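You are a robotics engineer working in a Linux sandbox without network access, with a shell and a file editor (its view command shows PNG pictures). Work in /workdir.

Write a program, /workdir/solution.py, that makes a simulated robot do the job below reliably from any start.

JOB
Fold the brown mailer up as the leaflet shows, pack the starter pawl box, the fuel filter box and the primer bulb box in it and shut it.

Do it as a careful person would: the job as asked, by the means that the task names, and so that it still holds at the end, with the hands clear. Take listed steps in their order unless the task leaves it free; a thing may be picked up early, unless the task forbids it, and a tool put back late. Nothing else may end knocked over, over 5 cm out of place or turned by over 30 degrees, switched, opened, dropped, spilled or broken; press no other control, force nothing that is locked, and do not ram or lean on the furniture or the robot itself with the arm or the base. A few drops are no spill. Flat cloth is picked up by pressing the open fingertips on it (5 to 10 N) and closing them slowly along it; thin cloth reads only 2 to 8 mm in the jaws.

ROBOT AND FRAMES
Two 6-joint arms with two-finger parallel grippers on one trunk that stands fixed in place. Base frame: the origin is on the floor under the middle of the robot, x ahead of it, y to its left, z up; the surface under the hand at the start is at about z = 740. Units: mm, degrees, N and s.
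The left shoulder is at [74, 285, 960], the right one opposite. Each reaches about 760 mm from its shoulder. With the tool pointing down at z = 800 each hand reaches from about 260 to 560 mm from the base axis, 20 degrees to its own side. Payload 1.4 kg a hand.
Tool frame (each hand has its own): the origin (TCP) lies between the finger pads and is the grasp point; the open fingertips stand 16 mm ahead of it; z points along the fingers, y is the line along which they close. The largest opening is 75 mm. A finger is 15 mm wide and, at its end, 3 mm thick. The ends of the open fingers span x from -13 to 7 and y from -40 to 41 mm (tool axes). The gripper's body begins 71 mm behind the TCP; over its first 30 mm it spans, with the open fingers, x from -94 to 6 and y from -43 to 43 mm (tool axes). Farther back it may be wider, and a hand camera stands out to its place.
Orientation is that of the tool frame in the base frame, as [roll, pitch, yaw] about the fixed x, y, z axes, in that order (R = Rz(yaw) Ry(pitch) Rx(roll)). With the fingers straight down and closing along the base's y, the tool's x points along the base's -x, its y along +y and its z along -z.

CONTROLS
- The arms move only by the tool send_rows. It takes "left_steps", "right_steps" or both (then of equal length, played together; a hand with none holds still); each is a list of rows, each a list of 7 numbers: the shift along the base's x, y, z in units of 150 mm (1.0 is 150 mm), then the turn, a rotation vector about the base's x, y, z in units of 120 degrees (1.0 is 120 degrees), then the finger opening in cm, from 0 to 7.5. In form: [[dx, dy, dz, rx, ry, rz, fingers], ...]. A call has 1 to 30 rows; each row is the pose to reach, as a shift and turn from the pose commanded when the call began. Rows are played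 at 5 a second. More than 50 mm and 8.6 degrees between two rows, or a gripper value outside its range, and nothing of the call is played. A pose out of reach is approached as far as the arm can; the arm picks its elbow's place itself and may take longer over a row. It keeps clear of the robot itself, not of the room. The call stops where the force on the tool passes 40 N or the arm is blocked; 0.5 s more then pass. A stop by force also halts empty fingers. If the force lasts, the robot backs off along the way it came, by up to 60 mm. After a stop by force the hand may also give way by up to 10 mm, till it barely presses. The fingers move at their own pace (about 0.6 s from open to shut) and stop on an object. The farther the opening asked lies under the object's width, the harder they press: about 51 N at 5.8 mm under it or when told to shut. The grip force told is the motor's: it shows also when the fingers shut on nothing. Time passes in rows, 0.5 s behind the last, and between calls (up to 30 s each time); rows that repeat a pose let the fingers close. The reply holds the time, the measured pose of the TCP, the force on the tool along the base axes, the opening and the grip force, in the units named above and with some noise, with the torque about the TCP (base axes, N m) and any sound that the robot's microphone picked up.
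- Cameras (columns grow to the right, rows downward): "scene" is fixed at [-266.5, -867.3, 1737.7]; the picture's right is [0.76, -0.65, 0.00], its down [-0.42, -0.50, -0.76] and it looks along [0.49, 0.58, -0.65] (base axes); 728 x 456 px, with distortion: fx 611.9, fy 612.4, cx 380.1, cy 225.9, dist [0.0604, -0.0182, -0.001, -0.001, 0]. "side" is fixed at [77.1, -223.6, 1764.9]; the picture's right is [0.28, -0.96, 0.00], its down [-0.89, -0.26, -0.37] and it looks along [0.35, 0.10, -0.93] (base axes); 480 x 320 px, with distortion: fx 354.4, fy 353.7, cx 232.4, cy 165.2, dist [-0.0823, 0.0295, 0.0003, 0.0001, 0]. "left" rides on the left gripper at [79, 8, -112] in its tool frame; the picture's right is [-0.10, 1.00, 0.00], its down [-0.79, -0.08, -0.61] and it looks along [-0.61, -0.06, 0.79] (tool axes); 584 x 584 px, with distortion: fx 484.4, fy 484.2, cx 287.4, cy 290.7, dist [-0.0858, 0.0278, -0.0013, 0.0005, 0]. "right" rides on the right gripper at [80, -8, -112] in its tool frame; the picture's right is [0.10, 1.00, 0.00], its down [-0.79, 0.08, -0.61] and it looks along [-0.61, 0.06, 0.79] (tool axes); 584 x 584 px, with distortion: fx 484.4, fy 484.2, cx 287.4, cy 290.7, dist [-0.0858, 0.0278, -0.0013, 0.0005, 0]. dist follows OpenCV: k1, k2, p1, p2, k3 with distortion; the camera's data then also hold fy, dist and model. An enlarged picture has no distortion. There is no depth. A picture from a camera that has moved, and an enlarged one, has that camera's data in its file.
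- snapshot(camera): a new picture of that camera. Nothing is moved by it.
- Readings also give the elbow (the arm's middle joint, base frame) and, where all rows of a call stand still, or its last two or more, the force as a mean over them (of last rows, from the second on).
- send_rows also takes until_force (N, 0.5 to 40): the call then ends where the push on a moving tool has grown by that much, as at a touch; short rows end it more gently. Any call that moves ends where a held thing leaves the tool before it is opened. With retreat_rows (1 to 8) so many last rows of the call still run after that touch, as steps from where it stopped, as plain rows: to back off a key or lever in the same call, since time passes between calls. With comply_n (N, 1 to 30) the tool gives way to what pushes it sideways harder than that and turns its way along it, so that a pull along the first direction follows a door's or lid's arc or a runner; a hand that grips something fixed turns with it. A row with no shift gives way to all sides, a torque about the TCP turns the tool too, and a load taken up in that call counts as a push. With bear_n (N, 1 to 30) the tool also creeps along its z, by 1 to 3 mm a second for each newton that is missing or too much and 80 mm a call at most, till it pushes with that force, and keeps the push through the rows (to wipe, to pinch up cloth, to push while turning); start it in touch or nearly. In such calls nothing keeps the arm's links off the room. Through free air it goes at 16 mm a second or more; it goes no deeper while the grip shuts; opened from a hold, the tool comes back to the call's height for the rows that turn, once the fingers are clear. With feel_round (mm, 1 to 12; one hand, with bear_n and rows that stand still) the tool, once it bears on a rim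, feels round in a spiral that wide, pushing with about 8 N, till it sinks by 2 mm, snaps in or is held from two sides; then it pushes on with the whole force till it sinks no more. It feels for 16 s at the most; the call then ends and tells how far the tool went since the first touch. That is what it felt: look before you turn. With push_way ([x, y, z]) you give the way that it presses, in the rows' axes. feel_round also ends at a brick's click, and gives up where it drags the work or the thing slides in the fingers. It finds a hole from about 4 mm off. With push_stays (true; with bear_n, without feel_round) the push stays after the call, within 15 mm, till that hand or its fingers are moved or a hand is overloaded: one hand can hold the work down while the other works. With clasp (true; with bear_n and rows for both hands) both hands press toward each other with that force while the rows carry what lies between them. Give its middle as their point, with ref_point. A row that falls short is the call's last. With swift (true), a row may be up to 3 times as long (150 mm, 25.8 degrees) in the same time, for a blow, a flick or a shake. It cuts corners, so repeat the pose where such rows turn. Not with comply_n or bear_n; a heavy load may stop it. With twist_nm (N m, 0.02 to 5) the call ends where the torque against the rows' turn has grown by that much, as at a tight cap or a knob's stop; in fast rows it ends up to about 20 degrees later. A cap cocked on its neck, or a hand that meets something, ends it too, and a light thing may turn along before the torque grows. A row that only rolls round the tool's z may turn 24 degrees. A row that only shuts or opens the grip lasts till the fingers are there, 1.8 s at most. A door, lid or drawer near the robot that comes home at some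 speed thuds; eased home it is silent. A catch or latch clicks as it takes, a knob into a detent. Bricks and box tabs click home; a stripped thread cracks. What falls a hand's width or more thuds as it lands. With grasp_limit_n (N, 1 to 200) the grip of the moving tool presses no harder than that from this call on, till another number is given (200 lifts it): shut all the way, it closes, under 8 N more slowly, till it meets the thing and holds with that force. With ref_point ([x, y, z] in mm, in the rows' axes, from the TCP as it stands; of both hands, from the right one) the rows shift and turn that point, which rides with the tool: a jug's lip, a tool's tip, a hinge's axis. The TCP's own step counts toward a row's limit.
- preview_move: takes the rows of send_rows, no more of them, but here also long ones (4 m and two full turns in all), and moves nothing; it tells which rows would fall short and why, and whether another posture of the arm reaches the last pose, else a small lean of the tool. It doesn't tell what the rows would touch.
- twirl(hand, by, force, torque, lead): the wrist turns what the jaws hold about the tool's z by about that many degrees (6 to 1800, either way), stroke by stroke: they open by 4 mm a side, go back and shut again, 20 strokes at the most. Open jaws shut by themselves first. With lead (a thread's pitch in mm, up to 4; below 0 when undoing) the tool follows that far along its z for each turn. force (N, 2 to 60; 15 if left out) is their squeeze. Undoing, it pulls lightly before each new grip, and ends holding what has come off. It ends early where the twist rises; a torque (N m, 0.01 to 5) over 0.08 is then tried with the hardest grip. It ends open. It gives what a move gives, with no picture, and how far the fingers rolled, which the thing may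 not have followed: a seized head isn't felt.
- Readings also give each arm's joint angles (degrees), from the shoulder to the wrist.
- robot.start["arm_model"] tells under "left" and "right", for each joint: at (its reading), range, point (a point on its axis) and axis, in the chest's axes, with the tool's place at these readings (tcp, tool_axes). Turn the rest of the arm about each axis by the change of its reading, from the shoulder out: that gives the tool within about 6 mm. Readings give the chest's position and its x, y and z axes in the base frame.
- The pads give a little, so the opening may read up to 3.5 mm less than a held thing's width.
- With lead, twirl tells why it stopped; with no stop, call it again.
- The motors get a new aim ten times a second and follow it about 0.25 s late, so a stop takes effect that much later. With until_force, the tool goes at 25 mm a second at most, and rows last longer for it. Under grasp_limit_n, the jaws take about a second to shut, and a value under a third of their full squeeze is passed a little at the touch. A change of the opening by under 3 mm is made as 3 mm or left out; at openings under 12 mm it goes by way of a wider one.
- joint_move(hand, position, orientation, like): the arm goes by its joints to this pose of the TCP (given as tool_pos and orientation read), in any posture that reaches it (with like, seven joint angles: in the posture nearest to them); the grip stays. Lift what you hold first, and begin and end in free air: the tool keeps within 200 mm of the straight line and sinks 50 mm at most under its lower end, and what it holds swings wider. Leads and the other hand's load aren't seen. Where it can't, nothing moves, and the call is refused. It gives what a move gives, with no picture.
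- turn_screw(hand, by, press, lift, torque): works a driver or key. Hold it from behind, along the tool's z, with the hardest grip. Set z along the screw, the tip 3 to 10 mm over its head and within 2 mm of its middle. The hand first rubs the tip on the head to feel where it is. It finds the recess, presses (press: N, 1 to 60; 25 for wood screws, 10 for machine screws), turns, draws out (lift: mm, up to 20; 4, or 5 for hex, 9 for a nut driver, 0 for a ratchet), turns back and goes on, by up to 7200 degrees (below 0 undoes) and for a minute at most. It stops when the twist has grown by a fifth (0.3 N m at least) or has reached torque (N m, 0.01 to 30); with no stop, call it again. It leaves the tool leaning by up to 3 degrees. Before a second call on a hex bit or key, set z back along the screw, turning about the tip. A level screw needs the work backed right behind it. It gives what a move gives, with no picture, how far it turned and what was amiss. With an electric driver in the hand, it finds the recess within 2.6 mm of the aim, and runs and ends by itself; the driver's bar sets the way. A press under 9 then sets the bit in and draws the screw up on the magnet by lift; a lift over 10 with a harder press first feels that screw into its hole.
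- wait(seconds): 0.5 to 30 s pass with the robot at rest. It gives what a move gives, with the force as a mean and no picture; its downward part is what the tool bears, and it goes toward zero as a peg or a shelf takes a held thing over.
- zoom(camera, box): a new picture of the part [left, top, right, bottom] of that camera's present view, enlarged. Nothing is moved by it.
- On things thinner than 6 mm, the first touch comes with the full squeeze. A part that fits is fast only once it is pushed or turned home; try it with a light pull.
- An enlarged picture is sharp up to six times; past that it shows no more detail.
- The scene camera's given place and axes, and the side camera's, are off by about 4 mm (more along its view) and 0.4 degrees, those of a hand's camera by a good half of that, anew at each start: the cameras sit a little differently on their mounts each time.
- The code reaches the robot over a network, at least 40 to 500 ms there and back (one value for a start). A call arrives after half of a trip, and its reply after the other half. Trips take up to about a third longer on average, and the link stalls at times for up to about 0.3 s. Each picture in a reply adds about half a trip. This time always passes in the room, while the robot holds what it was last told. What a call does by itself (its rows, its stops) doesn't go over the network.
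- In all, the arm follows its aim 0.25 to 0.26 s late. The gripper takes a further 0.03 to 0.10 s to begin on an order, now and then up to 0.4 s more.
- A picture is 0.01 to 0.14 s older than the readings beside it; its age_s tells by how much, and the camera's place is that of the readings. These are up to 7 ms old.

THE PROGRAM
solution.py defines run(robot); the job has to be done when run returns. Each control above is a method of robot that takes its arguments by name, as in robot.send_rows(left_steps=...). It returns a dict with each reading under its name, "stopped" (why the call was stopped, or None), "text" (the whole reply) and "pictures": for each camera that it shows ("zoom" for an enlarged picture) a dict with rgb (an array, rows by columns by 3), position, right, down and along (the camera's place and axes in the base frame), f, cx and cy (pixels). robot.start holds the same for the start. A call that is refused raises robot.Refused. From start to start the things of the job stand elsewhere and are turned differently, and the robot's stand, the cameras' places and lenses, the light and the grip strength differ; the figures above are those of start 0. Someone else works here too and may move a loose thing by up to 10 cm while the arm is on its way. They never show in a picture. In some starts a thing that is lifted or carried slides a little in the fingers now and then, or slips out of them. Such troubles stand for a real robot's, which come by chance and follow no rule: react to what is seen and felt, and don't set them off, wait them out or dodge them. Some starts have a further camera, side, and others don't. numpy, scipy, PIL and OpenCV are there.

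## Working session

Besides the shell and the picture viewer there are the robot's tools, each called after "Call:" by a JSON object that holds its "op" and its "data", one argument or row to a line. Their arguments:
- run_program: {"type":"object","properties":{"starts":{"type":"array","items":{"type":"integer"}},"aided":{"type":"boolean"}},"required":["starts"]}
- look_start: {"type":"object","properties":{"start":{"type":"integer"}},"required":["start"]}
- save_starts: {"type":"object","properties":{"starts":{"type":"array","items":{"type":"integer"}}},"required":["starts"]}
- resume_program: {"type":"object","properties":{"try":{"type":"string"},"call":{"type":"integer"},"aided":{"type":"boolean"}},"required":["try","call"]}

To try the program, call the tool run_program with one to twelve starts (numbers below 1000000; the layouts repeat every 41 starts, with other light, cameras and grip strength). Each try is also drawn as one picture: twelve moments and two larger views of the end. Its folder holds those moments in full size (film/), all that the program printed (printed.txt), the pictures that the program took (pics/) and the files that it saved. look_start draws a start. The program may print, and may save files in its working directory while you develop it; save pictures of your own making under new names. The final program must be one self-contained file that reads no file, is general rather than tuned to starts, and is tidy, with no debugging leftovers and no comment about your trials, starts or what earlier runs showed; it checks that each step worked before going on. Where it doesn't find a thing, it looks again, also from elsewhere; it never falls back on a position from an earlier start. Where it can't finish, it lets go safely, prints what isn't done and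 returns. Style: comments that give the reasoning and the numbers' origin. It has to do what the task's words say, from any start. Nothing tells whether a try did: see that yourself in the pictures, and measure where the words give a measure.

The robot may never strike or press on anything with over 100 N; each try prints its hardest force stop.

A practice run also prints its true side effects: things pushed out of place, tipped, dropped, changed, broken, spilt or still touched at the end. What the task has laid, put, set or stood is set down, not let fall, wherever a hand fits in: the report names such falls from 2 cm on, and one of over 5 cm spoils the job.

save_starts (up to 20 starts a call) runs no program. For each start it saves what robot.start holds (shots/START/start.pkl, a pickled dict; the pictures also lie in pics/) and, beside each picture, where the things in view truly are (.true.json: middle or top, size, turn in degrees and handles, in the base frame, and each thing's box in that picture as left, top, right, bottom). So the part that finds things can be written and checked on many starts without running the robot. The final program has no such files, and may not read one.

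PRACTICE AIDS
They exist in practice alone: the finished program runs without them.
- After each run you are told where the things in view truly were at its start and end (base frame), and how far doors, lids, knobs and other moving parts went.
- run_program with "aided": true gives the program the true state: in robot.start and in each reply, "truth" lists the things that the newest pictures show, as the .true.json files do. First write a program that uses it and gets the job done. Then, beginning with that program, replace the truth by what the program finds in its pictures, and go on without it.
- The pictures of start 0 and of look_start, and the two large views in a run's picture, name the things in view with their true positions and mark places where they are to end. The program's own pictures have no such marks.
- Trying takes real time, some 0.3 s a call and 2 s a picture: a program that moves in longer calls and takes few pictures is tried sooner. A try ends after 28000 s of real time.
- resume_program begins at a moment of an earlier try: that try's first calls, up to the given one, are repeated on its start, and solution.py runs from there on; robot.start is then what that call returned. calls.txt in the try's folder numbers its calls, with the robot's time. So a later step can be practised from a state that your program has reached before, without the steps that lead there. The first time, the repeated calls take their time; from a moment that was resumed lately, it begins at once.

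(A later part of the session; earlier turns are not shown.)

```bash
cd /workdir && cat src/a_geo.py src/b_rig.py
```

```text
import re
from functools import partial

import cv2
import numpy as np
from scipy.optimize import least_squares
from scipy.spatial import cKDTree
from scipy.spatial.transform import Rotation

BENCH = 740.0
UP = np.array([0.0, 0.0, 1.0])
BACKWARD = np.array([-1.0, 0.0, 0.0])
HANDS = ("left", "right")
TAGS = {"left": "L", "right": "R"}


class Trouble(Exception):
    """A step did not work and could not be put right."""


# ---------------------------------------------------------------- geometry

def unit(v):
    v = np.asarray(v, float)
    return v / np.linalg.norm(v)


def turn(axis, degrees):
    return cv2.Rodrigues(unit(axis) * np.radians(degrees))[0]


def rotvec(R):
    return Rotation.from_matrix(R).as_rotvec()


def sind(a):
    return np.sin(np.radians(a))


def cosd(a):
    return np.cos(np.radians(a))


def wrap(a, period=360.0):
    return (a + period / 2) % period - period / 2


def cross(a, b):
    return np.array([a[1] * b[2] - a[2] * b[1], a[2] * b[0] - a[0] * b[2], a[0] * b[1] - a[1] * b[0]])


def heading(degrees):
    return np.array([cosd(degrees), sind(degrees), 0])


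def partner(name):
    return "left" if name == "right" else "right"


def tool_axes(z, x=None, y=None):
    """Tool orientation with the fingers along z and its x (or y) as near to the given one as can be."""
    z = unit(z)
    if x is None:
        x = cross(y, z)
    x = unit(np.asarray(x, float) - np.dot(x, z) * z)
    return np.stack([x, cross(z, x), z], 1)


# ---------------------------------------------------------------- one arm

# Link lengths from robot.start["arm_model"]. Poses are those of the fingertips' middle, 16 mm ahead of the TCP.
SHOULDER_OUT, UPPER_ARM, FOREARM, FOREARM_DROP, WRIST, TIP_ALONG, TIP_ASIDE = 20, 264, 245, 60, 74, 182.3, 44
TIP_AHEAD = 16.0


def mount_point(side):
    return np.array([60.0, 300.0 * side, 960.0])


def chain(side, q):
    """Fingertip pose, joint points and joint axes for six joint angles in radians."""
    out = np.array([np.cos(q[0]), np.sin(q[0]), 0])
    across = np.array([-out[1], out[0], 0])

    def ray(a):
        return np.sin(a) * out + np.cos(a) * UP

    base = mount_point(side)
    shoulder = base + SHOULDER_OUT * out
    elbow = shoulder + UPPER_ARM * ray(q[1])
    knuckle = elbow + FOREARM * ray(q[1] + q[2]) + FOREARM_DROP * ray(q[1] + q[2] - np.pi / 2)
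    link = ray(q[1] + q[2] + q[3])
    wrist = knuckle + WRIST * link
    z = np.cos(q[4]) * link + np.sin(q[4]) * across
    x0 = cross(across, link)
    x = np.cos(q[5]) * x0 + np.sin(q[5]) * cross(z, x0)
    return (wrist + TIP_ASIDE * x + TIP_ALONG * z, np.stack([x, cross(z, x), z], 1),
            np.array([base, shoulder, elbow, knuckle, wrist, wrist]),
            np.array([UP, across, across, across, -x0, z]))


def inverse(side, P, R):
    """Joint angles (elbow up) for a fingertip pose, or None when it is too far away."""
    w = P - TIP_ASIDE * R[:, 0] - TIP_ALONG * R[:, 2] - mount_point(side)
    swing = np.arctan2(w[1], w[0])
    out = np.array([np.cos(swing), np.sin(swing), 0])
    across = np.array([-out[1], out[0], 0])
    z = R[:, 2]
    pitch = np.arctan2(-z @ out, -z[2])
    link = -np.sin(pitch) * out - np.cos(pitch) * UP
    knuckle = w - WRIST * link
    r, h = knuckle @ out - SHOULDER_OUT, knuckle[2]
    span, fore = np.hypot(r, h), np.hypot(FOREARM, FOREARM_DROP)
    if not 60 < span < UPPER_ARM + fore:
        return None
    lift = np.arctan2(r, h) - np.arccos((UPPER_ARM ** 2 + span ** 2 - fore ** 2) / (2 * UPPER_ARM * span))
    bend = np.arccos((span ** 2 - UPPER_ARM ** 2 - fore ** 2) / (2 * UPPER_ARM * fore)) + np.arctan2(FOREARM_DROP, FOREARM)
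    x0 = cross(across, link)
    return np.array([swing, lift, bend, pitch - lift - bend + np.pi, np.arcsin(np.clip(z @ across, -1, 1)),
                     np.arctan2(cross(x0, R[:, 0]) @ z, x0 @ R[:, 0])])


# Joint ranges from the arm model; the swing is kept to the front and the elbow off its straight end.
LOW = np.radians([-110, -60, 22, -88, -88, -118])
HIGH = np.radians([110, 115, 172, 88, 88, 118])


def margin(q):
    """Degrees left to the nearest joint limit (negative beyond it)."""
    return -90.0 if q is None else float(np.degrees(np.minimum(q - LOW, HIGH - q).min()))


def body_clearance(side, q):
    """Room (mm) left before the robot refuses a pose as too near its own chest plate or column.

    The balls round the hand and the two boxes were fitted to preview_move's answers; they hold to about 7 mm.
    """
    P, R, points, _ = chain(side, q)
    balls = np.array([[90, 10 * side, -139, 48], [-12, 45, -72, 59], [-12, -45, -72, 59], [0, 37, -13, 47], [0, -37, -13, 47]])
    centres, radii = np.vstack([P + balls[:, :3] @ R.T, points[[4, 3]]]), np.r_[balls[:, 3], 69, 82]
    return min((np.linalg.norm(np.maximum(np.maximum(low - centres, centres - high), 0), axis=1) - radii).min()
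               for low, high in np.array([[[-200, -416, 814], [130, 416, 840]], [[-200, -40, 0], [5, 40, 2000]]]))


# Balls (x, y, z, radius in the fingertips' frame) that cover a finger and the rest of the hand, measured in pictures.
FINGER_BALLS = np.array([(0, 2, -5, 6), (-8, 4, -22, 13), (-9, 9, -42, 16), (-34, 9, -50, 14), (-8, 13, -66, 16),
                         (-45, 13, -68, 16), (-80, 13, -73, 17)], float)
HAND_BALLS = np.array([(x, y, -87, 18) for x in (-9, -44, -79) for y in (-27, 27)] + [
    (-44, 0, -125, 31), (-44, 0, -160, 31), (-82, 0, -110, 19), (20, 2, -135, 7), (50, 5, -135, 7), (86, 8, -137, 19)], float)


def arm_balls(side, q, opening):
    """Centres and radii of balls that cover the hand, the wrist with its motor and the forearm."""
    P, R, points, axes = chain(side, q)
    finger = FINGER_BALLS + [0, opening / 2, 0, 0]
    balls = np.vstack([finger, finger * [1, -1, 1, 1], HAND_BALLS * [1, side, 1, 1]])
    wrist = points[4] + np.outer([0, 38, 74], axes[4])
    forearm = np.linspace(points[3], points[2], 6)
    return np.vstack([P + balls[:, :3] @ R.T, wrist, forearm]), np.r_[balls[:, 3], 36, 35, 35, 50, [42] * 5]


def weight_torques(side, q):
    """Rough joint torques (N m) from the links' own weight, which bends the arm a little."""
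    P, R, points, axes = chain(side, q)
    masses = ((1.2, (points[1] + points[2]) / 2, 1), (1.0, (points[2] + points[3]) / 2, 2),
              (0.4, points[4], 3), (0.9, P + R @ [-35, 0, -116], 5))
    torques = np.zeros(6)
    for mass, at, last in masses:
        arm = at - points[:last + 1]
        torques[:last + 1] += 9.81e-3 * mass * (arm[:, 0] * axes[:last + 1, 1] - arm[:, 1] * axes[:last + 1, 0])
    return torques


class ArmModel:
    """Maps the joint readings of one arm to where its fingertips and camera truly are.

    The numbers are: six joint zero errors, a shift and a tilt of the whole arm, six joint flexibilities (degrees
    per N m), and a shift and a turn of the camera on its mount. Their means and spreads were measured by fitting
    this model to hand-camera pictures of the flat blank.
    """

    MEAN = np.array([0, 0, 0, 0, 0, 0, 0, 0, -2, 0, -1.25, 0, .06, .10, .55, .8, .7, 0, 0, 0, 0, 0, 0])
    SPREAD = np.array([1, .7, .7, 3, 3, 4, 8, 6, 4, .3, .3, .001, .03, .04, .15, .25, .4, 2, 2, 1.5, .2, .2, .2])
    PLAY = np.radians([.12, .02, 0, .02, .03, .05])  # gear play: the link trails its motor by this much

    def __init__(self, side, numbers=None):
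        self.side = side
        x = self.numbers = self.MEAN.copy() if numbers is None else numbers
        self.zero, self.shift, self.flex = np.radians(x[:6]), x[6:9], np.radians(x[11:17])
        self.tilt = Rotation.from_rotvec(np.radians([x[9], x[10], 0])).as_matrix()
        self.camera_shift, self.camera_turn = x[17:20], Rotation.from_rotvec(np.radians(x[20:23])).as_matrix()

    def pose(self, q, way=0, torques=None):
        torques = weight_torques(self.side, q) if torques is None else torques
        P, R = chain(self.side, q + self.zero + self.flex * torques - self.PLAY * way)[:2]
        base = mount_point(self.side)
        return base + self.tilt @ (P - base) + self.shift, self.tilt @ R

    def joints(self, P, R):
        base = mount_point(self.side)
        q = inverse(self.side, base + self.tilt.T @ (P - self.shift - base), self.tilt.T @ R)
        return None if q is None else q - self.zero - self.flex * weight_torques(self.side, q - self.zero)


# ---------------------------------------------------------------- moving the arms

# The joints act as springs (N m per radian) behind some friction (the angle by which each trails its aim).
STIFFNESS = np.array([80.0, 80, 80, 10, 10, 10])
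FRICTION = np.radians([.23, .7, .45, .45, .45, .33])
MOST_LAG = 92.0  # the robot takes an arm for blocked when it trails its aim by some 105 mm
OPEN = 75.0


class Step:
    """A point on a hand's way: fingertip place, tool axes, opening, and the force to exert there."""

    def __init__(self, P=None, R=None, opening=None, push=(0, 0, 0), finger=0, moment=(0, 0, 0)):
        self.P = None if P is None else np.asarray(P, float)
        self.push = np.r_[push, moment] if len(push) == 3 else push
        self.R, self.opening, self.finger = R, opening, finger

    def after(self, last):
        """This step in full: what it leaves out stays as in the last, and a place given for one finger becomes the middle's."""
        R = last.R if self.R is None else self.R
        opening = last.opening if self.opening is None else self.opening
        return Step(last.P if self.P is None else self.P - self.finger * opening / 2 * R[:, 1], R, opening, self.push)


class Arm:
    def __init__(self, name):
        self.name, self.side = name, 1 if name == "left" else -1
        self.model = ArmModel(self.side)
        self.q = self.goal = self.aim = None  # joint angles: as read, as wanted, as commanded
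        self.way, self.moved = np.zeros(6), np.zeros(6)
        self.step = None
        self.opening = self.gap = OPEN
        self.adrift = False  # after a stop, the aim is known only roughly
        self.holding = None

    def read(self, reply):
        R = Rotation.from_euler("xyz", reply[self.name + "_orientation"], degrees=True).as_matrix()
        self.read_pose = np.array(reply[self.name + "_tool_pos"]) + TIP_AHEAD * R[:, 2], R
        q = inverse(self.side, *self.read_pose)
        if q is None:
            a = np.array(reply[self.name + "_joint angles"])
            q = np.radians([-self.side * a[0], a[1], a[3], a[4], self.side * (a[5] - 90), -self.side * a[6]])
        if self.q is not None:
            self.moved = np.where(abs(q - self.q) > np.radians(.1), np.sign(q - self.q), self.moved)
        self.q, self.gap = q, reply[self.name + "_opening"]
        self.force = np.array(reply[self.name + "_ft_force"])

    def pose(self):
        return self.model.pose(self.q, self.moved, weight_torques(self.side, self.q) - self.strain())

    def strain(self):
        """Joint torques beyond friction: what the arm presses with."""
        if self.aim is None:
            return np.zeros(6)
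        lag = self.aim - self.q
        return STIFFNESS * (lag - np.clip(lag, -FRICTION, FRICTION))

    def push(self):
        """The force at the fingertips that best explains the strain."""
        P, _, points, axes = chain(self.side, self.q)
        scatter = STIFFNESS * FRICTION
        return np.linalg.lstsq(np.cross(axes, P - points) / 1000 / scatter[:, None], self.strain() / scatter, rcond=None)[0]

    def load(self, q, push):
        """Joint torques that give the fingertips this push."""
        P, _, points, axes = chain(self.side, q)
        return np.c_[np.cross(axes, P - points), axes][:, :len(push)] @ push / 1000

    def give(self, way):
        """How many mm the fingertips yield for each newton along this way."""
        torques = self.load(self.q, way)
        return 1000 * torques @ (torques * (1 / STIFFNESS + self.model.flex))

    def command(self, q, push):
        """The aim that brings the joints to q: ahead of it by their friction and by the spring the push needs."""
        change = q - self.goal
        moving = abs(change) > np.radians(.08)
        self.way = np.where(moving, np.sign(change), self.way)
        self.goal = np.where(moving, q, self.goal)
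        give = self.load(q, push) * (1 / STIFFNESS + self.model.flex)
        give *= MOST_LAG / max(MOST_LAG, np.linalg.norm(chain(self.side, q + give)[0] - chain(self.side, q)[0]))
        aim = q + self.way * (FRICTION + ArmModel.PLAY) + give
        short = 4 - body_clearance(self.side, aim)
        if 0 < short < 40:
            P, R = chain(self.side, aim)[:2]
            aim = inverse(self.side, P - short * BACKWARD, R)
        return np.clip(aim, LOW + np.radians(.7), HIGH - np.radians(.7))


class Rig:
    """Both arms, moved in true coordinates."""

    def __init__(self, robot):
        self.robot = robot
        self.arms = {name: Arm(name) for name in HANDS}
        self.heard = []
        self.take(robot.start)

    def take(self, reply):
        self.reply = reply
        for arm in self.arms.values():
            arm.read(reply)
        self.heard += [line for line in reply["text"].split("\n") if line.startswith("heard")]

    def wait(self, seconds):
        self.take(self.robot.wait(seconds=seconds))

    def jump(self, name, P, R):
        """Go by the joints through free air; this also tells exactly what the arm's aim is."""
        arm = self.arms[name]
        q = arm.model.joints(np.asarray(P, float), R)
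        tip, axes = chain(arm.side, q)[:2]
        a = np.degrees(q)
        self.take(self.robot.joint_move(
            hand=name, position=(tip - TIP_AHEAD * axes[:, 2]).tolist(),
            orientation=Rotation.from_matrix(axes).as_euler("xyz", degrees=True).tolist(),
            like=[-arm.side * a[0], a[1], 0, a[2], a[3], 90 + arm.side * a[4], -arm.side * a[5]]))
        arm.goal, arm.aim, arm.way, arm.adrift = q, q, np.zeros(6), False
        arm.step = Step(np.asarray(P, float), R, arm.opening)

    def move(self, speed=20.0, pause=0, by_joints=False, **ways):
        """Lead the hands through their steps together, at about `speed` mm a row. Tells whether all was played."""
        options = {k: ways.pop(k) for k in list(ways) if k not in HANDS}
        ways = {name: way if isinstance(way, list) else [way] for name, way in ways.items()}
        rows, last = {name: [] for name in ways}, {name: self.arms[name].step for name in ways}
        for k in range(max(len(way) for way in ways.values())):
            legs = {name: (last[name], way[min(k, len(way) - 1)].after(last[name])) for name, way in ways.items()}
            count = max(self.length(name, *leg, speed, by_joints) for name, leg in legs.items())
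            for name, (a, b) in legs.items():
                for f in np.arange(1, count + 1) / count:
                    if by_joints:
                        q = (1 - f) * self.solve(name, a.P, a.R) + f * self.solve(name, b.P, b.R)
                    else:
                        q = self.solve(name, a.P + f * (b.P - a.P), Rotation.from_rotvec(f * rotvec(b.R @ a.R.T)).as_matrix() @ a.R)
                    rows[name].append((q, a.push + f * (b.push - a.push), b.opening))
                last[name] = b
        for name, planned in rows.items():
            arm = self.arms[name]
            aims = [(arm.command(q, push), opening) for q, push, opening in planned]
            rows[name], arm.step = aims + aims[-1:] * pause, last[name]
        return self.play(rows, **options)

    def lead(self, name, steps, most=20.0, **options):
        """Follow steps under a load that is only roughly known: each is aimed beyond by what the last ones fell short."""
        beyond = np.zeros(3)
        for step in steps:
            self.move(**{name: Step(step.P + beyond, step.R, step.opening, step.push, step.finger)}, **options)
            self.note(f'lead {beyond}', name)
            beyond = beyond - .7 * (self.miss(name) + beyond)
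            beyond *= most / max(most, np.linalg.norm(beyond))

    def length(self, name, a, b, speed, by_joints):
        far = np.linalg.norm(b.P - a.P) + 2.5 * np.linalg.norm(b.push[:3] - a.push[:3])
        angle = np.linalg.norm(rotvec(b.R @ a.R.T))
        if by_joints:
            angle = abs(self.solve(name, a.P, a.R) - self.solve(name, b.P, b.R)).max()
        return int(max(1, np.ceil(far / speed), np.ceil(np.degrees(angle) / min(7, speed / 3))))

    def solve(self, name, P, R):
        """Joint angles for a pose. Just beyond the arm's range the fingertips still go to P, and the hand leans a little."""
        arm = self.arms[name]
        q = arm.model.joints(P, R)
        if margin(q) >= 1:
            return q

        def errors(q):
            at, axes = arm.model.pose(q)
            return np.r_[at - P, np.degrees(rotvec(axes @ R.T)) / 5]

        bounds = LOW + np.radians(1), HIGH - np.radians(1)
        fit = least_squares(errors, np.clip(arm.q if q is None else q, *bounds), bounds=bounds, ftol=1e-4)
        if np.linalg.norm(fit.fun) > 3:
            raise Trouble(f"the {name} hand cannot reach {np.round(P)}")
        return fit.x

    def play(self, rows, **options):
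        """Send joint aims as rows, split so that none exceeds the 50 mm and 8.6 degrees allowed."""
        def tcp(name, q):
            P, R = chain(self.arms[name].side, q)[:2]
            return P - TIP_AHEAD * R[:, 2], R

        fine = {name: [] for name in rows}
        before = {name: self.arms[name].aim for name in rows}
        for k in range(len(next(iter(rows.values())))):
            ends = [(tcp(name, before[name]), tcp(name, rows[name][k][0])) for name in rows]
            count = int(max(max(np.linalg.norm(b[0] - a[0]) / 44, np.linalg.norm(rotvec(b[1] @ a[1].T)) / .13) for a, b in ends)) + 1
            for name in rows:
                q, opening = rows[name][k]
                fine[name] += [(before[name] + (q - before[name]) * i / count, opening) for i in range(1, count + 1)]
                before[name] = q
        for first in range(0, len(next(iter(fine.values()))), 30):
            steps, played = {}, {}
            for name, part in fine.items():
                arm, part = self.arms[name], part[first:first + 30]
                P0, R0 = tcp(name, arm.aim)
                poses = [(*tcp(name, q), opening) for q, opening in part]
                steps[name + "_steps"] = [[*((P - P0) / 150).tolist(), *(np.degrees(rotvec(R @ R0.T)) / 120).tolist(), float(opening) / 10]
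                                          for P, R, opening in poses]
                played[name] = [(arm.aim, arm.opening)] + part
            try:
                self.take(self.robot.send_rows(**steps, **options))
            except self.robot.Refused as refusal:
                self.break_off({name: aims[0] for name, aims in played.items()})
                raise Trouble(f"a move was refused: {refusal}")
            if stopped := self.reply["stopped"]:  # the robot now aims both arms where they stand
                self.break_off({name: (arm.q, arm.opening) for name, arm in self.arms.items()})
                if "left the tool" in stopped:
                    return False
                raise Trouble(f"a move was stopped: {stopped}")
            if short := re.search(r"out of reach.*?row (\d+)", self.reply["text"]):  # the call ended with this row
                self.break_off({name: aims[int(short[1]) - 1] for name, aims in played.items()})
                raise Trouble("a move fell short")
            for name, aims in played.items():
                self.arms[name].aim, self.arms[name].opening = aims[-1]
        return True

    def break_off(self, aims):
        """A move did not run to its end. Go on from these aims and openings, which are right only roughly."""
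        for name, (aim, opening) in aims.items():
            arm = self.arms[name]
            arm.goal, arm.aim, arm.opening, arm.way, arm.adrift = arm.q, aim, opening, np.zeros(6), True
            arm.step = Step(*arm.pose(), opening)

    def miss(self, name):
        """How far the fingertips are from where they were sent."""
        arm = self.arms[name]
        return arm.pose()[0] - arm.step.P

    def settle(self, *names, within=1.5, tries=4):
        """In free air: nudge the joints until the fingertips are where they were sent.

        Friction scatters, so a nudge starts out too weak and grows only for a joint that has not got there.
        """
        effort = {name: np.zeros(6) for name in names}
        for _ in range(tries):
            rows = {}
            for name in names:
                arm = self.arms[name]
                if np.linalg.norm(self.miss(name)) < within:
                    continue
                arm.goal = self.solve(name, arm.step.P, arm.step.R)
                error = arm.goal + ArmModel.PLAY * arm.moved - arm.q
                way = np.sign(error) * (abs(error) > np.radians([.1, .1, .1, .15, .15, .3]))
                arm.way = effort[name] = way * np.where(way * effort[name] > 0, abs(effort[name]) + .3, .75)
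                rows[name] = [(np.where(way == 0, arm.q, arm.goal + arm.way * (FRICTION + ArmModel.PLAY)), arm.opening)]
            if not rows:
                return
            self.play(rows)
```

```bash
cd /workdir && cat src/c_card.py src/d_cam.py
```

```text
# ---------------------------------------------------------------- the mailer's shape

# Mailer frame: origin under the middle of the floor panel, u to the right, v to the back, z up. Outlines and creases
# were measured in pictures of the flat blank. Each entry: parent, a point of the crease, the way the panel extends
# from it, and its outline.
THICK = 3.0
MID = THICK / 2


def mirrored(half):
    return half + [(-u, v) for u, v in half[::-1] if u]


def panel_table():
    table = {
        "floor": (None, (0, 0), (0, 0), [(98.3, -56.6), (98.3, 56.6), (-98.3, 56.6), (-98.3, -56.6)]),
        "front": ("floor", (0, -56.5), (0, -1), mirrored([(0, -108.5), (5.3, -110), (9.2, -113.8), (10.7, -119.2), (95.1, -119.2), (95.1, -56.6)])),
        "back": ("floor", (0, 56.5), (0, 1), mirrored([(95.1, 56.6), (95.1, 119.6)])),
        "lid": ("back", (0, 119.6), (0, 1), mirrored([(87.6, 119.6), (87.6, 229.2)])),
        "tuck": ("lid", (0, 229.2), (0, 1), mirrored([(82.5, 229.2), (82.5, 264.2), (81.2, 272.2), (76.3, 279.4), (68.8, 284.1), (61.3, 285.5)])),
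    }
    for s, tag in ((1, "R"), (-1, "L")):
        def add(name, parent, crease, outline):
            points = [(s * u, v) for u, v in outline]
            table[name + tag] = (parent, (s * crease, 0), (s, 0), points if s > 0 else points[::-1])

        ear = [(95.1, 59.8), (143.3, 59.8), (146.8, 63.6), (146.8, 101.2), (122.2, 115.2), (95.1, 117.5)]
        inner = [(168.2, -53.4), (228.7, -50.7), (228.7, -40.5), (231.4, -38.6), (231.4, -20.4), (228.7, -18.6)]
        add("outer", "floor", 98.3, [(98.3, -56.8), (103.3, -57.7), (161.2, -57.7), (161.2, 57.7), (103.3, 57.7), (98.3, 56.8)])
        add("top", "outer" + tag, 161.2, [(161.2, -53.7), (168.2, -53.4), (168.2, 53.4), (161.2, 53.7)])
        add("inner", "top" + tag, 168.2, inner + [(u, -v) for u, v in inner[::-1]])
        add("backear", "back", 94.9, ear)
        add("frontear", "front", 94.9, [(u, -v) for u, v in ear[::-1]])
        add("wing", "lid", 87.0, [(87.6, 122.2), (95.3, 123.3), (105.3, 127.7), (114.5, 134.2), (123.1, 142.8), (132, 154.4),
                                  (140.8, 168.7), (140.8, 203.2), (87.6, 222.2)])
    return table


def panel_points(outline, spacing):
    """Points along a panel's border and all over it, on its middle plane."""
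    outline = np.array(outline, np.float32)
    border = [np.linspace(a, b, int(np.linalg.norm(b - a) / spacing) + 2) for a, b in zip(outline, np.roll(outline, -1, 0))]
    grid = np.mgrid[-235:235:spacing, -120:290:spacing].reshape(2, -1).T
    points = np.vstack(border + [p for p in grid if cv2.pointPolygonTest(outline, tuple(map(float, p)), False) > 0])
    return np.c_[points, np.full(len(points), MID)]


PANELS = panel_table()
PANEL_POINTS = {name: panel_points(panel[3], 8) for name, panel in PANELS.items()}
PANEL_FACES = {name: np.array([[(u, v, z) for u, v in panel[3]] for z in (0, THICK)]) for name, panel in PANELS.items()}


class Mailer:
    """Where the mailer lies and how far each crease is bent."""

    def __init__(self, x, y, yaw, angles=None):
        self.x, self.y, self.yaw = x, y, yaw
        self.angles = dict.fromkeys(PANELS, 0.0) | (angles or {})
        self.axes = turn(UP, yaw)

    def place(self):
        return np.array([self.x, self.y, self.yaw])

    def bent(self, **angles):
        return Mailer(*self.place(), self.angles | angles)

    def toward(self, goal, share):
        change = goal.place() - self.place()
        return Mailer(*(self.place() + share * np.r_[change[:2], wrap(change[2])]), self.angles)

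    def at(self, u, v, z=0.0):
        return np.array([self.x, self.y, BENCH]) + self.axes @ [u, v, z]

    def way(self, u, v, z=0.0):
        return self.axes @ [u, v, z]

    def local(self, P):
        return (np.asarray(P, float) - self.at(0, 0)) @ self.axes

    def frames(self):
        """For each panel the turn and shift that take its flat (u, v, z) to the room."""
        out = {}
        for name, (parent, crease, outward, _) in PANELS.items():
            if parent is None:
                out[name] = self.axes, self.at(0, 0)
                continue
            R, t = out[parent]
            bend = turn([outward[1], -outward[0], 0], self.angles[name])
            pivot = np.array([*crease, MID])
            out[name] = R @ bend, t + R @ (pivot - bend @ pivot)
        return out

    def points(self):
        return np.vstack([PANEL_POINTS[name] @ R.T + shift for name, (R, shift) in self.frames().items()])

    def faces(self):
        return [face for name, (R, shift) in self.frames().items() for face in PANEL_FACES[name] @ R.T + shift]


# ---------------------------------------------------------------- cameras

OTHER, TEAL, CARD, YELLOW, BLUE, GREEN = range(6)


def colour_classes(rgb):
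    """Sort pixels by their log colour ratios. Taking these relative to the teal bench removes the camera's cast."""
    logs = np.log(rgb + 8)
    red, blue = logs[..., 0] - logs[..., 1], logs[..., 2] - logs[..., 1]
    bench = (abs(red + .38) < .21) & (abs(blue) < .2) & (rgb[..., 1] > 60)
    cast = (np.median(red[bench]), np.median(blue[bench])) if bench.sum() > 2000 else (-.28, -.03)
    red, blue = red - cast[0], blue - cast[1]
    # measured centres: card (.49, -.3), yellow (.45, -.9), blue (-.2, .55), green (-.3, -.45), grey (.3, 0)
    kinds = np.select([rgb.max(2) < 32, (blue < -.62) & (red > .2) & (red < -.75 * blue), (blue > .3) & (red < .2), (blue < -.27) & (red < .03),
                       (red > .35) & (blue < -.15), (red < .17) & (red > -.3) & (abs(blue) < .17)], [OTHER, YELLOW, BLUE, GREEN, CARD, TEAL], OTHER)
    return kinds.astype(np.uint8)


class View:
    """One picture with its camera."""

    def __init__(self, picture):
        self.rgb = picture["rgb"]
        self.K = np.array([[picture["f"], 0, picture["cx"]], [0, picture.get("fy", picture["f"]), picture["cy"]], [0, 0, 1.0]])
        self.dist = np.array(picture.get("dist", [0] * 5), float)
        U, _, Vt = np.linalg.svd(np.array([picture["right"], picture["down"], picture["along"]], float).T)
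        self.C, self.R = np.array(picture["position"], float), U @ Vt
        self.smooth = cv2.GaussianBlur(self.rgb.astype(np.float32), (0, 0), 0.8)
        self.kind = colour_classes(self.smooth)
        self.hidden = np.zeros(self.kind.shape, bool)

    def project(self, X):
        c = (np.asarray(X, float) - self.C) @ self.R
        depth = np.maximum(c[..., 2], 1.0)
        x, y = c[..., 0] / depth, c[..., 1] / depth
        k1, k2, p1, p2, k3 = self.dist
        r2 = np.minimum(x * x + y * y, 1.5)
        gain = 1 + r2 * (k1 + r2 * (k2 + r2 * k3))
        x, y = x * gain + 2 * p1 * x * y + p2 * (r2 + 2 * x * x), y * gain + p1 * (r2 + 2 * y * y) + 2 * p2 * x * y
        return np.stack([self.K[0, 0] * x + self.K[0, 2], self.K[1, 1] * y + self.K[1, 2]], -1)

    def rays(self, pixels):
        """Viewing directions in the camera's own axes."""
        flat = cv2.undistortPointsIter(np.asarray(pixels, float).reshape(-1, 1, 2), self.K, self.dist, None, None, (3, 20, 1e-6))
        return np.c_[flat.reshape(-1, 2), np.ones(len(flat))]

    def on_level(self, pixels, z):
        """Where the rays through these pixels come down to the height z."""
        ways = self.rays(pixels) @ self.R.T
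        return self.C + ways * (z - self.C[2]) / np.minimum(ways[:, 2:], -.01)

    def kind_at(self, X):
        """The colour class at which each point is seen; -1 where it is out of sight."""
        x, y = np.clip(self.project(X), -5, 5000).astype(np.float32).transpose(2, 0, 1)
        return cv2.remap(np.where(self.hidden, -1, self.kind.astype(np.int16)), x, y, cv2.INTER_NEAREST, borderValue=-1)

    def silhouette(self, faces):
        mask = np.zeros(self.kind.shape, np.uint8)
        corners = np.round(np.clip(self.project(np.vstack(faces)), -3000, 3000) * 16).astype(np.int32)
        for outline in np.split(corners, np.cumsum([len(face) for face in faces])[:-1]):
            cv2.fillPoly(mask, [outline], 255, cv2.LINE_AA, 4)
        return mask

    def hide_balls(self, centres, radii):
        mask = np.zeros(self.hidden.shape, np.uint8)
        ahead = (centres - self.C) @ self.R
        for pixel, (x, y, depth), radius in zip(self.project(centres), ahead, radii):
            if depth > .6 * np.hypot(x, y) and depth > radius:
                cv2.circle(mask, tuple(pixel.astype(int).tolist()), int(self.K[0, 0] * (radius + 20) / depth), 1, -1)
        self.hidden |= (mask > 0) & (self.kind == OTHER)

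    def hide_own_fingers(self, P, R, opening):
        mask = np.zeros(self.hidden.shape, np.uint8)
        for s in (-1, 1):
            corners = [(x, s * (opening / 2 + y), z) for x, thick, z in ((6, 3, 0), (-4, 3, 0), (7, 28, -72), (-60, 20, -72)) for y in (0, thick)]
            cv2.fillConvexPoly(mask, cv2.convexHull(self.project(P + np.array(corners) @ R.T).astype(np.int32)), 1)
        mask[int(.76 * len(mask)):] = 1  # the fingers' rail
        self.hidden |= cv2.dilate(mask, np.ones((17, 17), np.uint8)) > 0
        self.tip_pixels = self.project(P + np.array([[5, s * (opening / 2 + 1.6), 0] for s in (-1, 1)]) @ R.T)


def card_outline(view):
    """Sub-pixel points on the border of the brown card, with their outward normals."""
    f = view.smooth
    warmth = f[..., 0] - f[..., 2]
    chroma = warmth / (f.sum(2) + 30)
    likely = (chroma > 0.12) & (f[..., 0] > 70) & ~view.hidden
    if likely.sum() < 200:
        return np.zeros((0, 2)), np.zeros((0, 2))
    level = np.median(warmth[likely])
    card = ((chroma > 0.6 * np.median(chroma[likely])) & (warmth > 0.4 * level)).astype(np.uint8)
    loops = [c[:, 0] for c in cv2.findContours(card, cv2.RETR_LIST, cv2.CHAIN_APPROX_NONE)[0] if len(c) > 15]
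    if not loops:
        return np.zeros((0, 2)), np.zeros((0, 2))
    x, y = np.vstack(loops).T
    soft = cv2.GaussianBlur(warmth, (0, 0), 1.0)
    slope = np.c_[cv2.Sobel(soft, cv2.CV_32F, 1, 0)[y, x], cv2.Sobel(soft, cv2.CV_32F, 0, 1)[y, x]] / 8
    steep = np.linalg.norm(slope, axis=1)
    height, width = warmth.shape
    keep = (steep > level * 0.06) & (x > 4) & (y > 4) & (x < width - 5) & (y < height - 5) & ~view.hidden[y, x]
    pixels, normals = np.c_[x, y][keep].astype(np.float32), -slope[keep] / steep[keep, None]
    if not keep.any():
        return pixels, normals
    offsets = np.arange(-3, 3.01, 0.5, dtype=np.float32)
    probe = pixels[:, None] + offsets[None, :, None] * normals[:, None]
    fall = np.maximum(-np.diff(cv2.remap(f[..., 0], probe[..., 0], probe[..., 1], cv2.INTER_LINEAR)), 0) ** 3 + 1e-6
    return pixels + ((fall @ (offsets[:-1] + .25)) / fall.sum(1))[:, None] * normals, normals


def flat_border():
    """Points and outward normals all round the flat blank and its four slots."""
    shapes = [np.array(p[3], np.float32) for p in PANELS.values()]
    slots = [np.array([(88.9, 17.9), (88.9, 41.4), (93.5, 41.4), (93.5, 17.9)], np.float32)[::su * sv] * np.float32([su, sv])
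             for su in (1, -1) for sv in (1, -1)]
    points, normals = [], []
    for k, loop in enumerate(shapes + slots):
        for a, b in zip(loop, np.roll(loop, -1, 0)):
            count = max(1, int(np.linalg.norm(b - a) * 2))
            normal = unit([b[1] - a[1], a[0] - b[0]])
            for p in a + (np.arange(count)[:, None] + .5) / count * (b - a):
                beyond = tuple(map(float, p + 0.7 * normal))
                if k >= len(shapes) or all(cv2.pointPolygonTest(s, beyond, False) < 0 for s in shapes):
                    points.append(p)
                    normals.append(normal)
    return np.array(points), np.array(normals)


BORDER, BORDER_NORMALS = flat_border()
BORDER_TREE = cKDTree(np.hstack([BORDER, 6 * BORDER_NORMALS]))
AHEAD = np.array([0, 0, 150.0])  # a camera's place is expressed at this point before it, where the fingers work


def camera_over_blank(view, mailer, spread=(15, 5)):
    """Pose of the camera in the flat blank's frame, from the blank's outline; None if it does not fit."""
    pixels, normals = card_outline(view)
    if len(pixels) < 100:
        return None
    rays, beside = view.rays(pixels), view.rays(pixels + np.c_[-normals[:, 1], normals[:, 0]])
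    C0, R0 = mailer.local(view.C), mailer.axes.T @ view.R
    prior = np.diag(np.repeat([spread[0], np.radians(spread[1])], 3) ** -2.0)

    def pose(x):
        R = Rotation.from_rotvec(x[3:]).as_matrix() @ R0
        return C0 + (R0 - R) @ AHEAD + x[:3], R

    def on_card(x, r):
        C, R = pose(x)
        d = r @ R.T
        depth = (THICK - C[2]) / np.minimum(d[:, 2], -1e-3)
        return C[:2] + depth[:, None] * d[:, :2], depth

    x = np.zeros(6)
    typical = np.median(on_card(x, rays)[1])
    grain = max(1.0, typical / view.K[0, 0] / .6)
    for scale in (25, 15, 10, 6, 4, 2, 1, .6, .5, .5):
        scale = max(scale, grain / 2)
        a, depth = on_card(x, rays)
        along = on_card(x, beside)[0] - a
        outward = np.c_[-along[:, 1], along[:, 0]] / np.linalg.norm(along, axis=1)[:, None]
        i = BORDER_TREE.query(np.hstack([a, 6 * outward]))[1]
        ok = (depth < 3 * typical) & ((outward * BORDER_NORMALS[i]).sum(1) > .7) & (np.linalg.norm(a - BORDER[i], axis=1) < 3 * scale + 1)
        if ok.sum() < 60:
            return None
        i, near = i[ok], min(typical, 200 * grain) / depth[ok]

        def gaps(x):
            return ((on_card(x, rays[ok])[0] - BORDER[i]) * BORDER_NORMALS[i]).sum(1) * near

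        e = gaps(x)
        weight = 1 / np.hypot(scale, e) / 3
        J = np.stack([(gaps(x + 1e-5 * d) - e) / 1e-5 for d in np.eye(6)], 1) * weight[:, None]
        information = J.T @ J + prior
        x = x - np.linalg.solve(information, J.T @ (e * weight) + prior @ x)
    close = abs(e) < grain
    if close.sum() < 200 or np.sqrt(np.mean(np.minimum(abs(e) / grain, 1) ** 2)) > .42:
        return None
    return (*pose(x), np.linalg.inv(information))


def fingertip_rays(view):
    """Viewing directions of the two open fingers' points, dark against the card; None where they don't stand out."""
    brightness = view.smooth.max(2)
    found = []
    for x0, y0 in (view.tip_pixels - [30, 28]).astype(int):
        window = brightness[y0:y0 + 70, x0:x0 + 60]
        light, dark = np.median(window[:12]), np.percentile(window[45:], 10)
        if light < 1.7 * dark or window[:12].min() < 0.75 * light:
            return None
        _, labels, stats, _ = cv2.connectedComponentsWithStats((window < (light + dark) / 2).astype(np.uint8))
        finger = labels == 1 + stats[1:, 4].argmax()
        top = np.flatnonzero(finger.sum(1) >= 3)[0]
        if top > 55:
            return None
        found.append([x0 + np.flatnonzero(finger[top + 2]).mean(), y0 + top])
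    return view.rays(found)


class Stance:
    """How an arm stood, and how its camera sat on it by the readings, when it took a picture."""

    def __init__(self, arm, view):
        P, R = chain(arm.side, arm.q)[:2]
        self.name, self.q, self.way, self.opening = arm.name, arm.q, arm.moved, arm.gap
        self.torques = weight_torques(arm.side, arm.q)
        self.C, self.R = R.T @ (view.C - P), R.T @ view.R

    def camera(self, model):
        P, R = model.pose(self.q, self.way, self.torques)
        return P + R @ (self.C + model.camera_shift), R @ model.camera_turn @ self.R


class Sample:
    """One calibration picture: the arm's stance, its camera's pose over the blank and where it saw the fingertips."""

    def __init__(self, view, fit):
        self.stance, self.tips = view.stance, fingertip_rays(view)
        self.C, self.R, covariance = fit
        # what the model cannot explain: about 0.7 mm and 0.2 degrees
        self.whiten = np.linalg.inv(np.linalg.cholesky(covariance + np.diag(np.repeat([.7, np.radians(.2)], 3) ** 2)))


def calibrate(arms, samples, mailer, spread=(6, 6, .6)):
    """Fit both arms' models and the blank's place to the samples. Gives the blank and each sample's misfit."""
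    n = len(ArmModel.MEAN)

    def unpack(x):
        models = {name: ArmModel(arms[name].side, ArmModel.MEAN + ArmModel.SPREAD * x[k * n:k * n + n]) for k, name in enumerate(HANDS)}
        return models, Mailer(*(np.array([mailer.x, mailer.y, mailer.yaw]) + x[-3:] * spread))

    def misfits(x):
        models, blank = unpack(x)
        out = []
        for s in samples:
            model = models[s.stance.name]
            C, R = s.stance.camera(model)
            R = blank.axes.T @ R
            pose = s.whiten @ np.r_[blank.local(C) - s.C + (R - s.R) @ AHEAD, rotvec(R @ s.R.T)]
            tips = np.zeros(4)
            if s.tips is not None:
                points = np.array([[5.7, side * (s.stance.opening / 2 + 1.6), 0] for side in (-1, 1)])
                seen = (points - s.stance.C - model.camera_shift) @ model.camera_turn @ s.stance.R
                tips = (seen[:, :2] - seen[:, 2:] * s.tips[:, :2]).ravel() / .8
            out.append(np.r_[pose, tips])
        return np.array(out)

    start = np.r_[np.concatenate([(arms[name].model.numbers - ArmModel.MEAN) / ArmModel.SPREAD for name in HANDS]), 0, 0, 0]
    x = least_squares(lambda x: np.r_[misfits(x).ravel(), x], start, loss="soft_l1", f_scale=2, ftol=1e-3).x
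    models, blank = unpack(x)
    for name in HANDS:
        arms[name].model = models[name]
    return blank, np.linalg.norm(misfits(x)[:, :6], axis=1)
```

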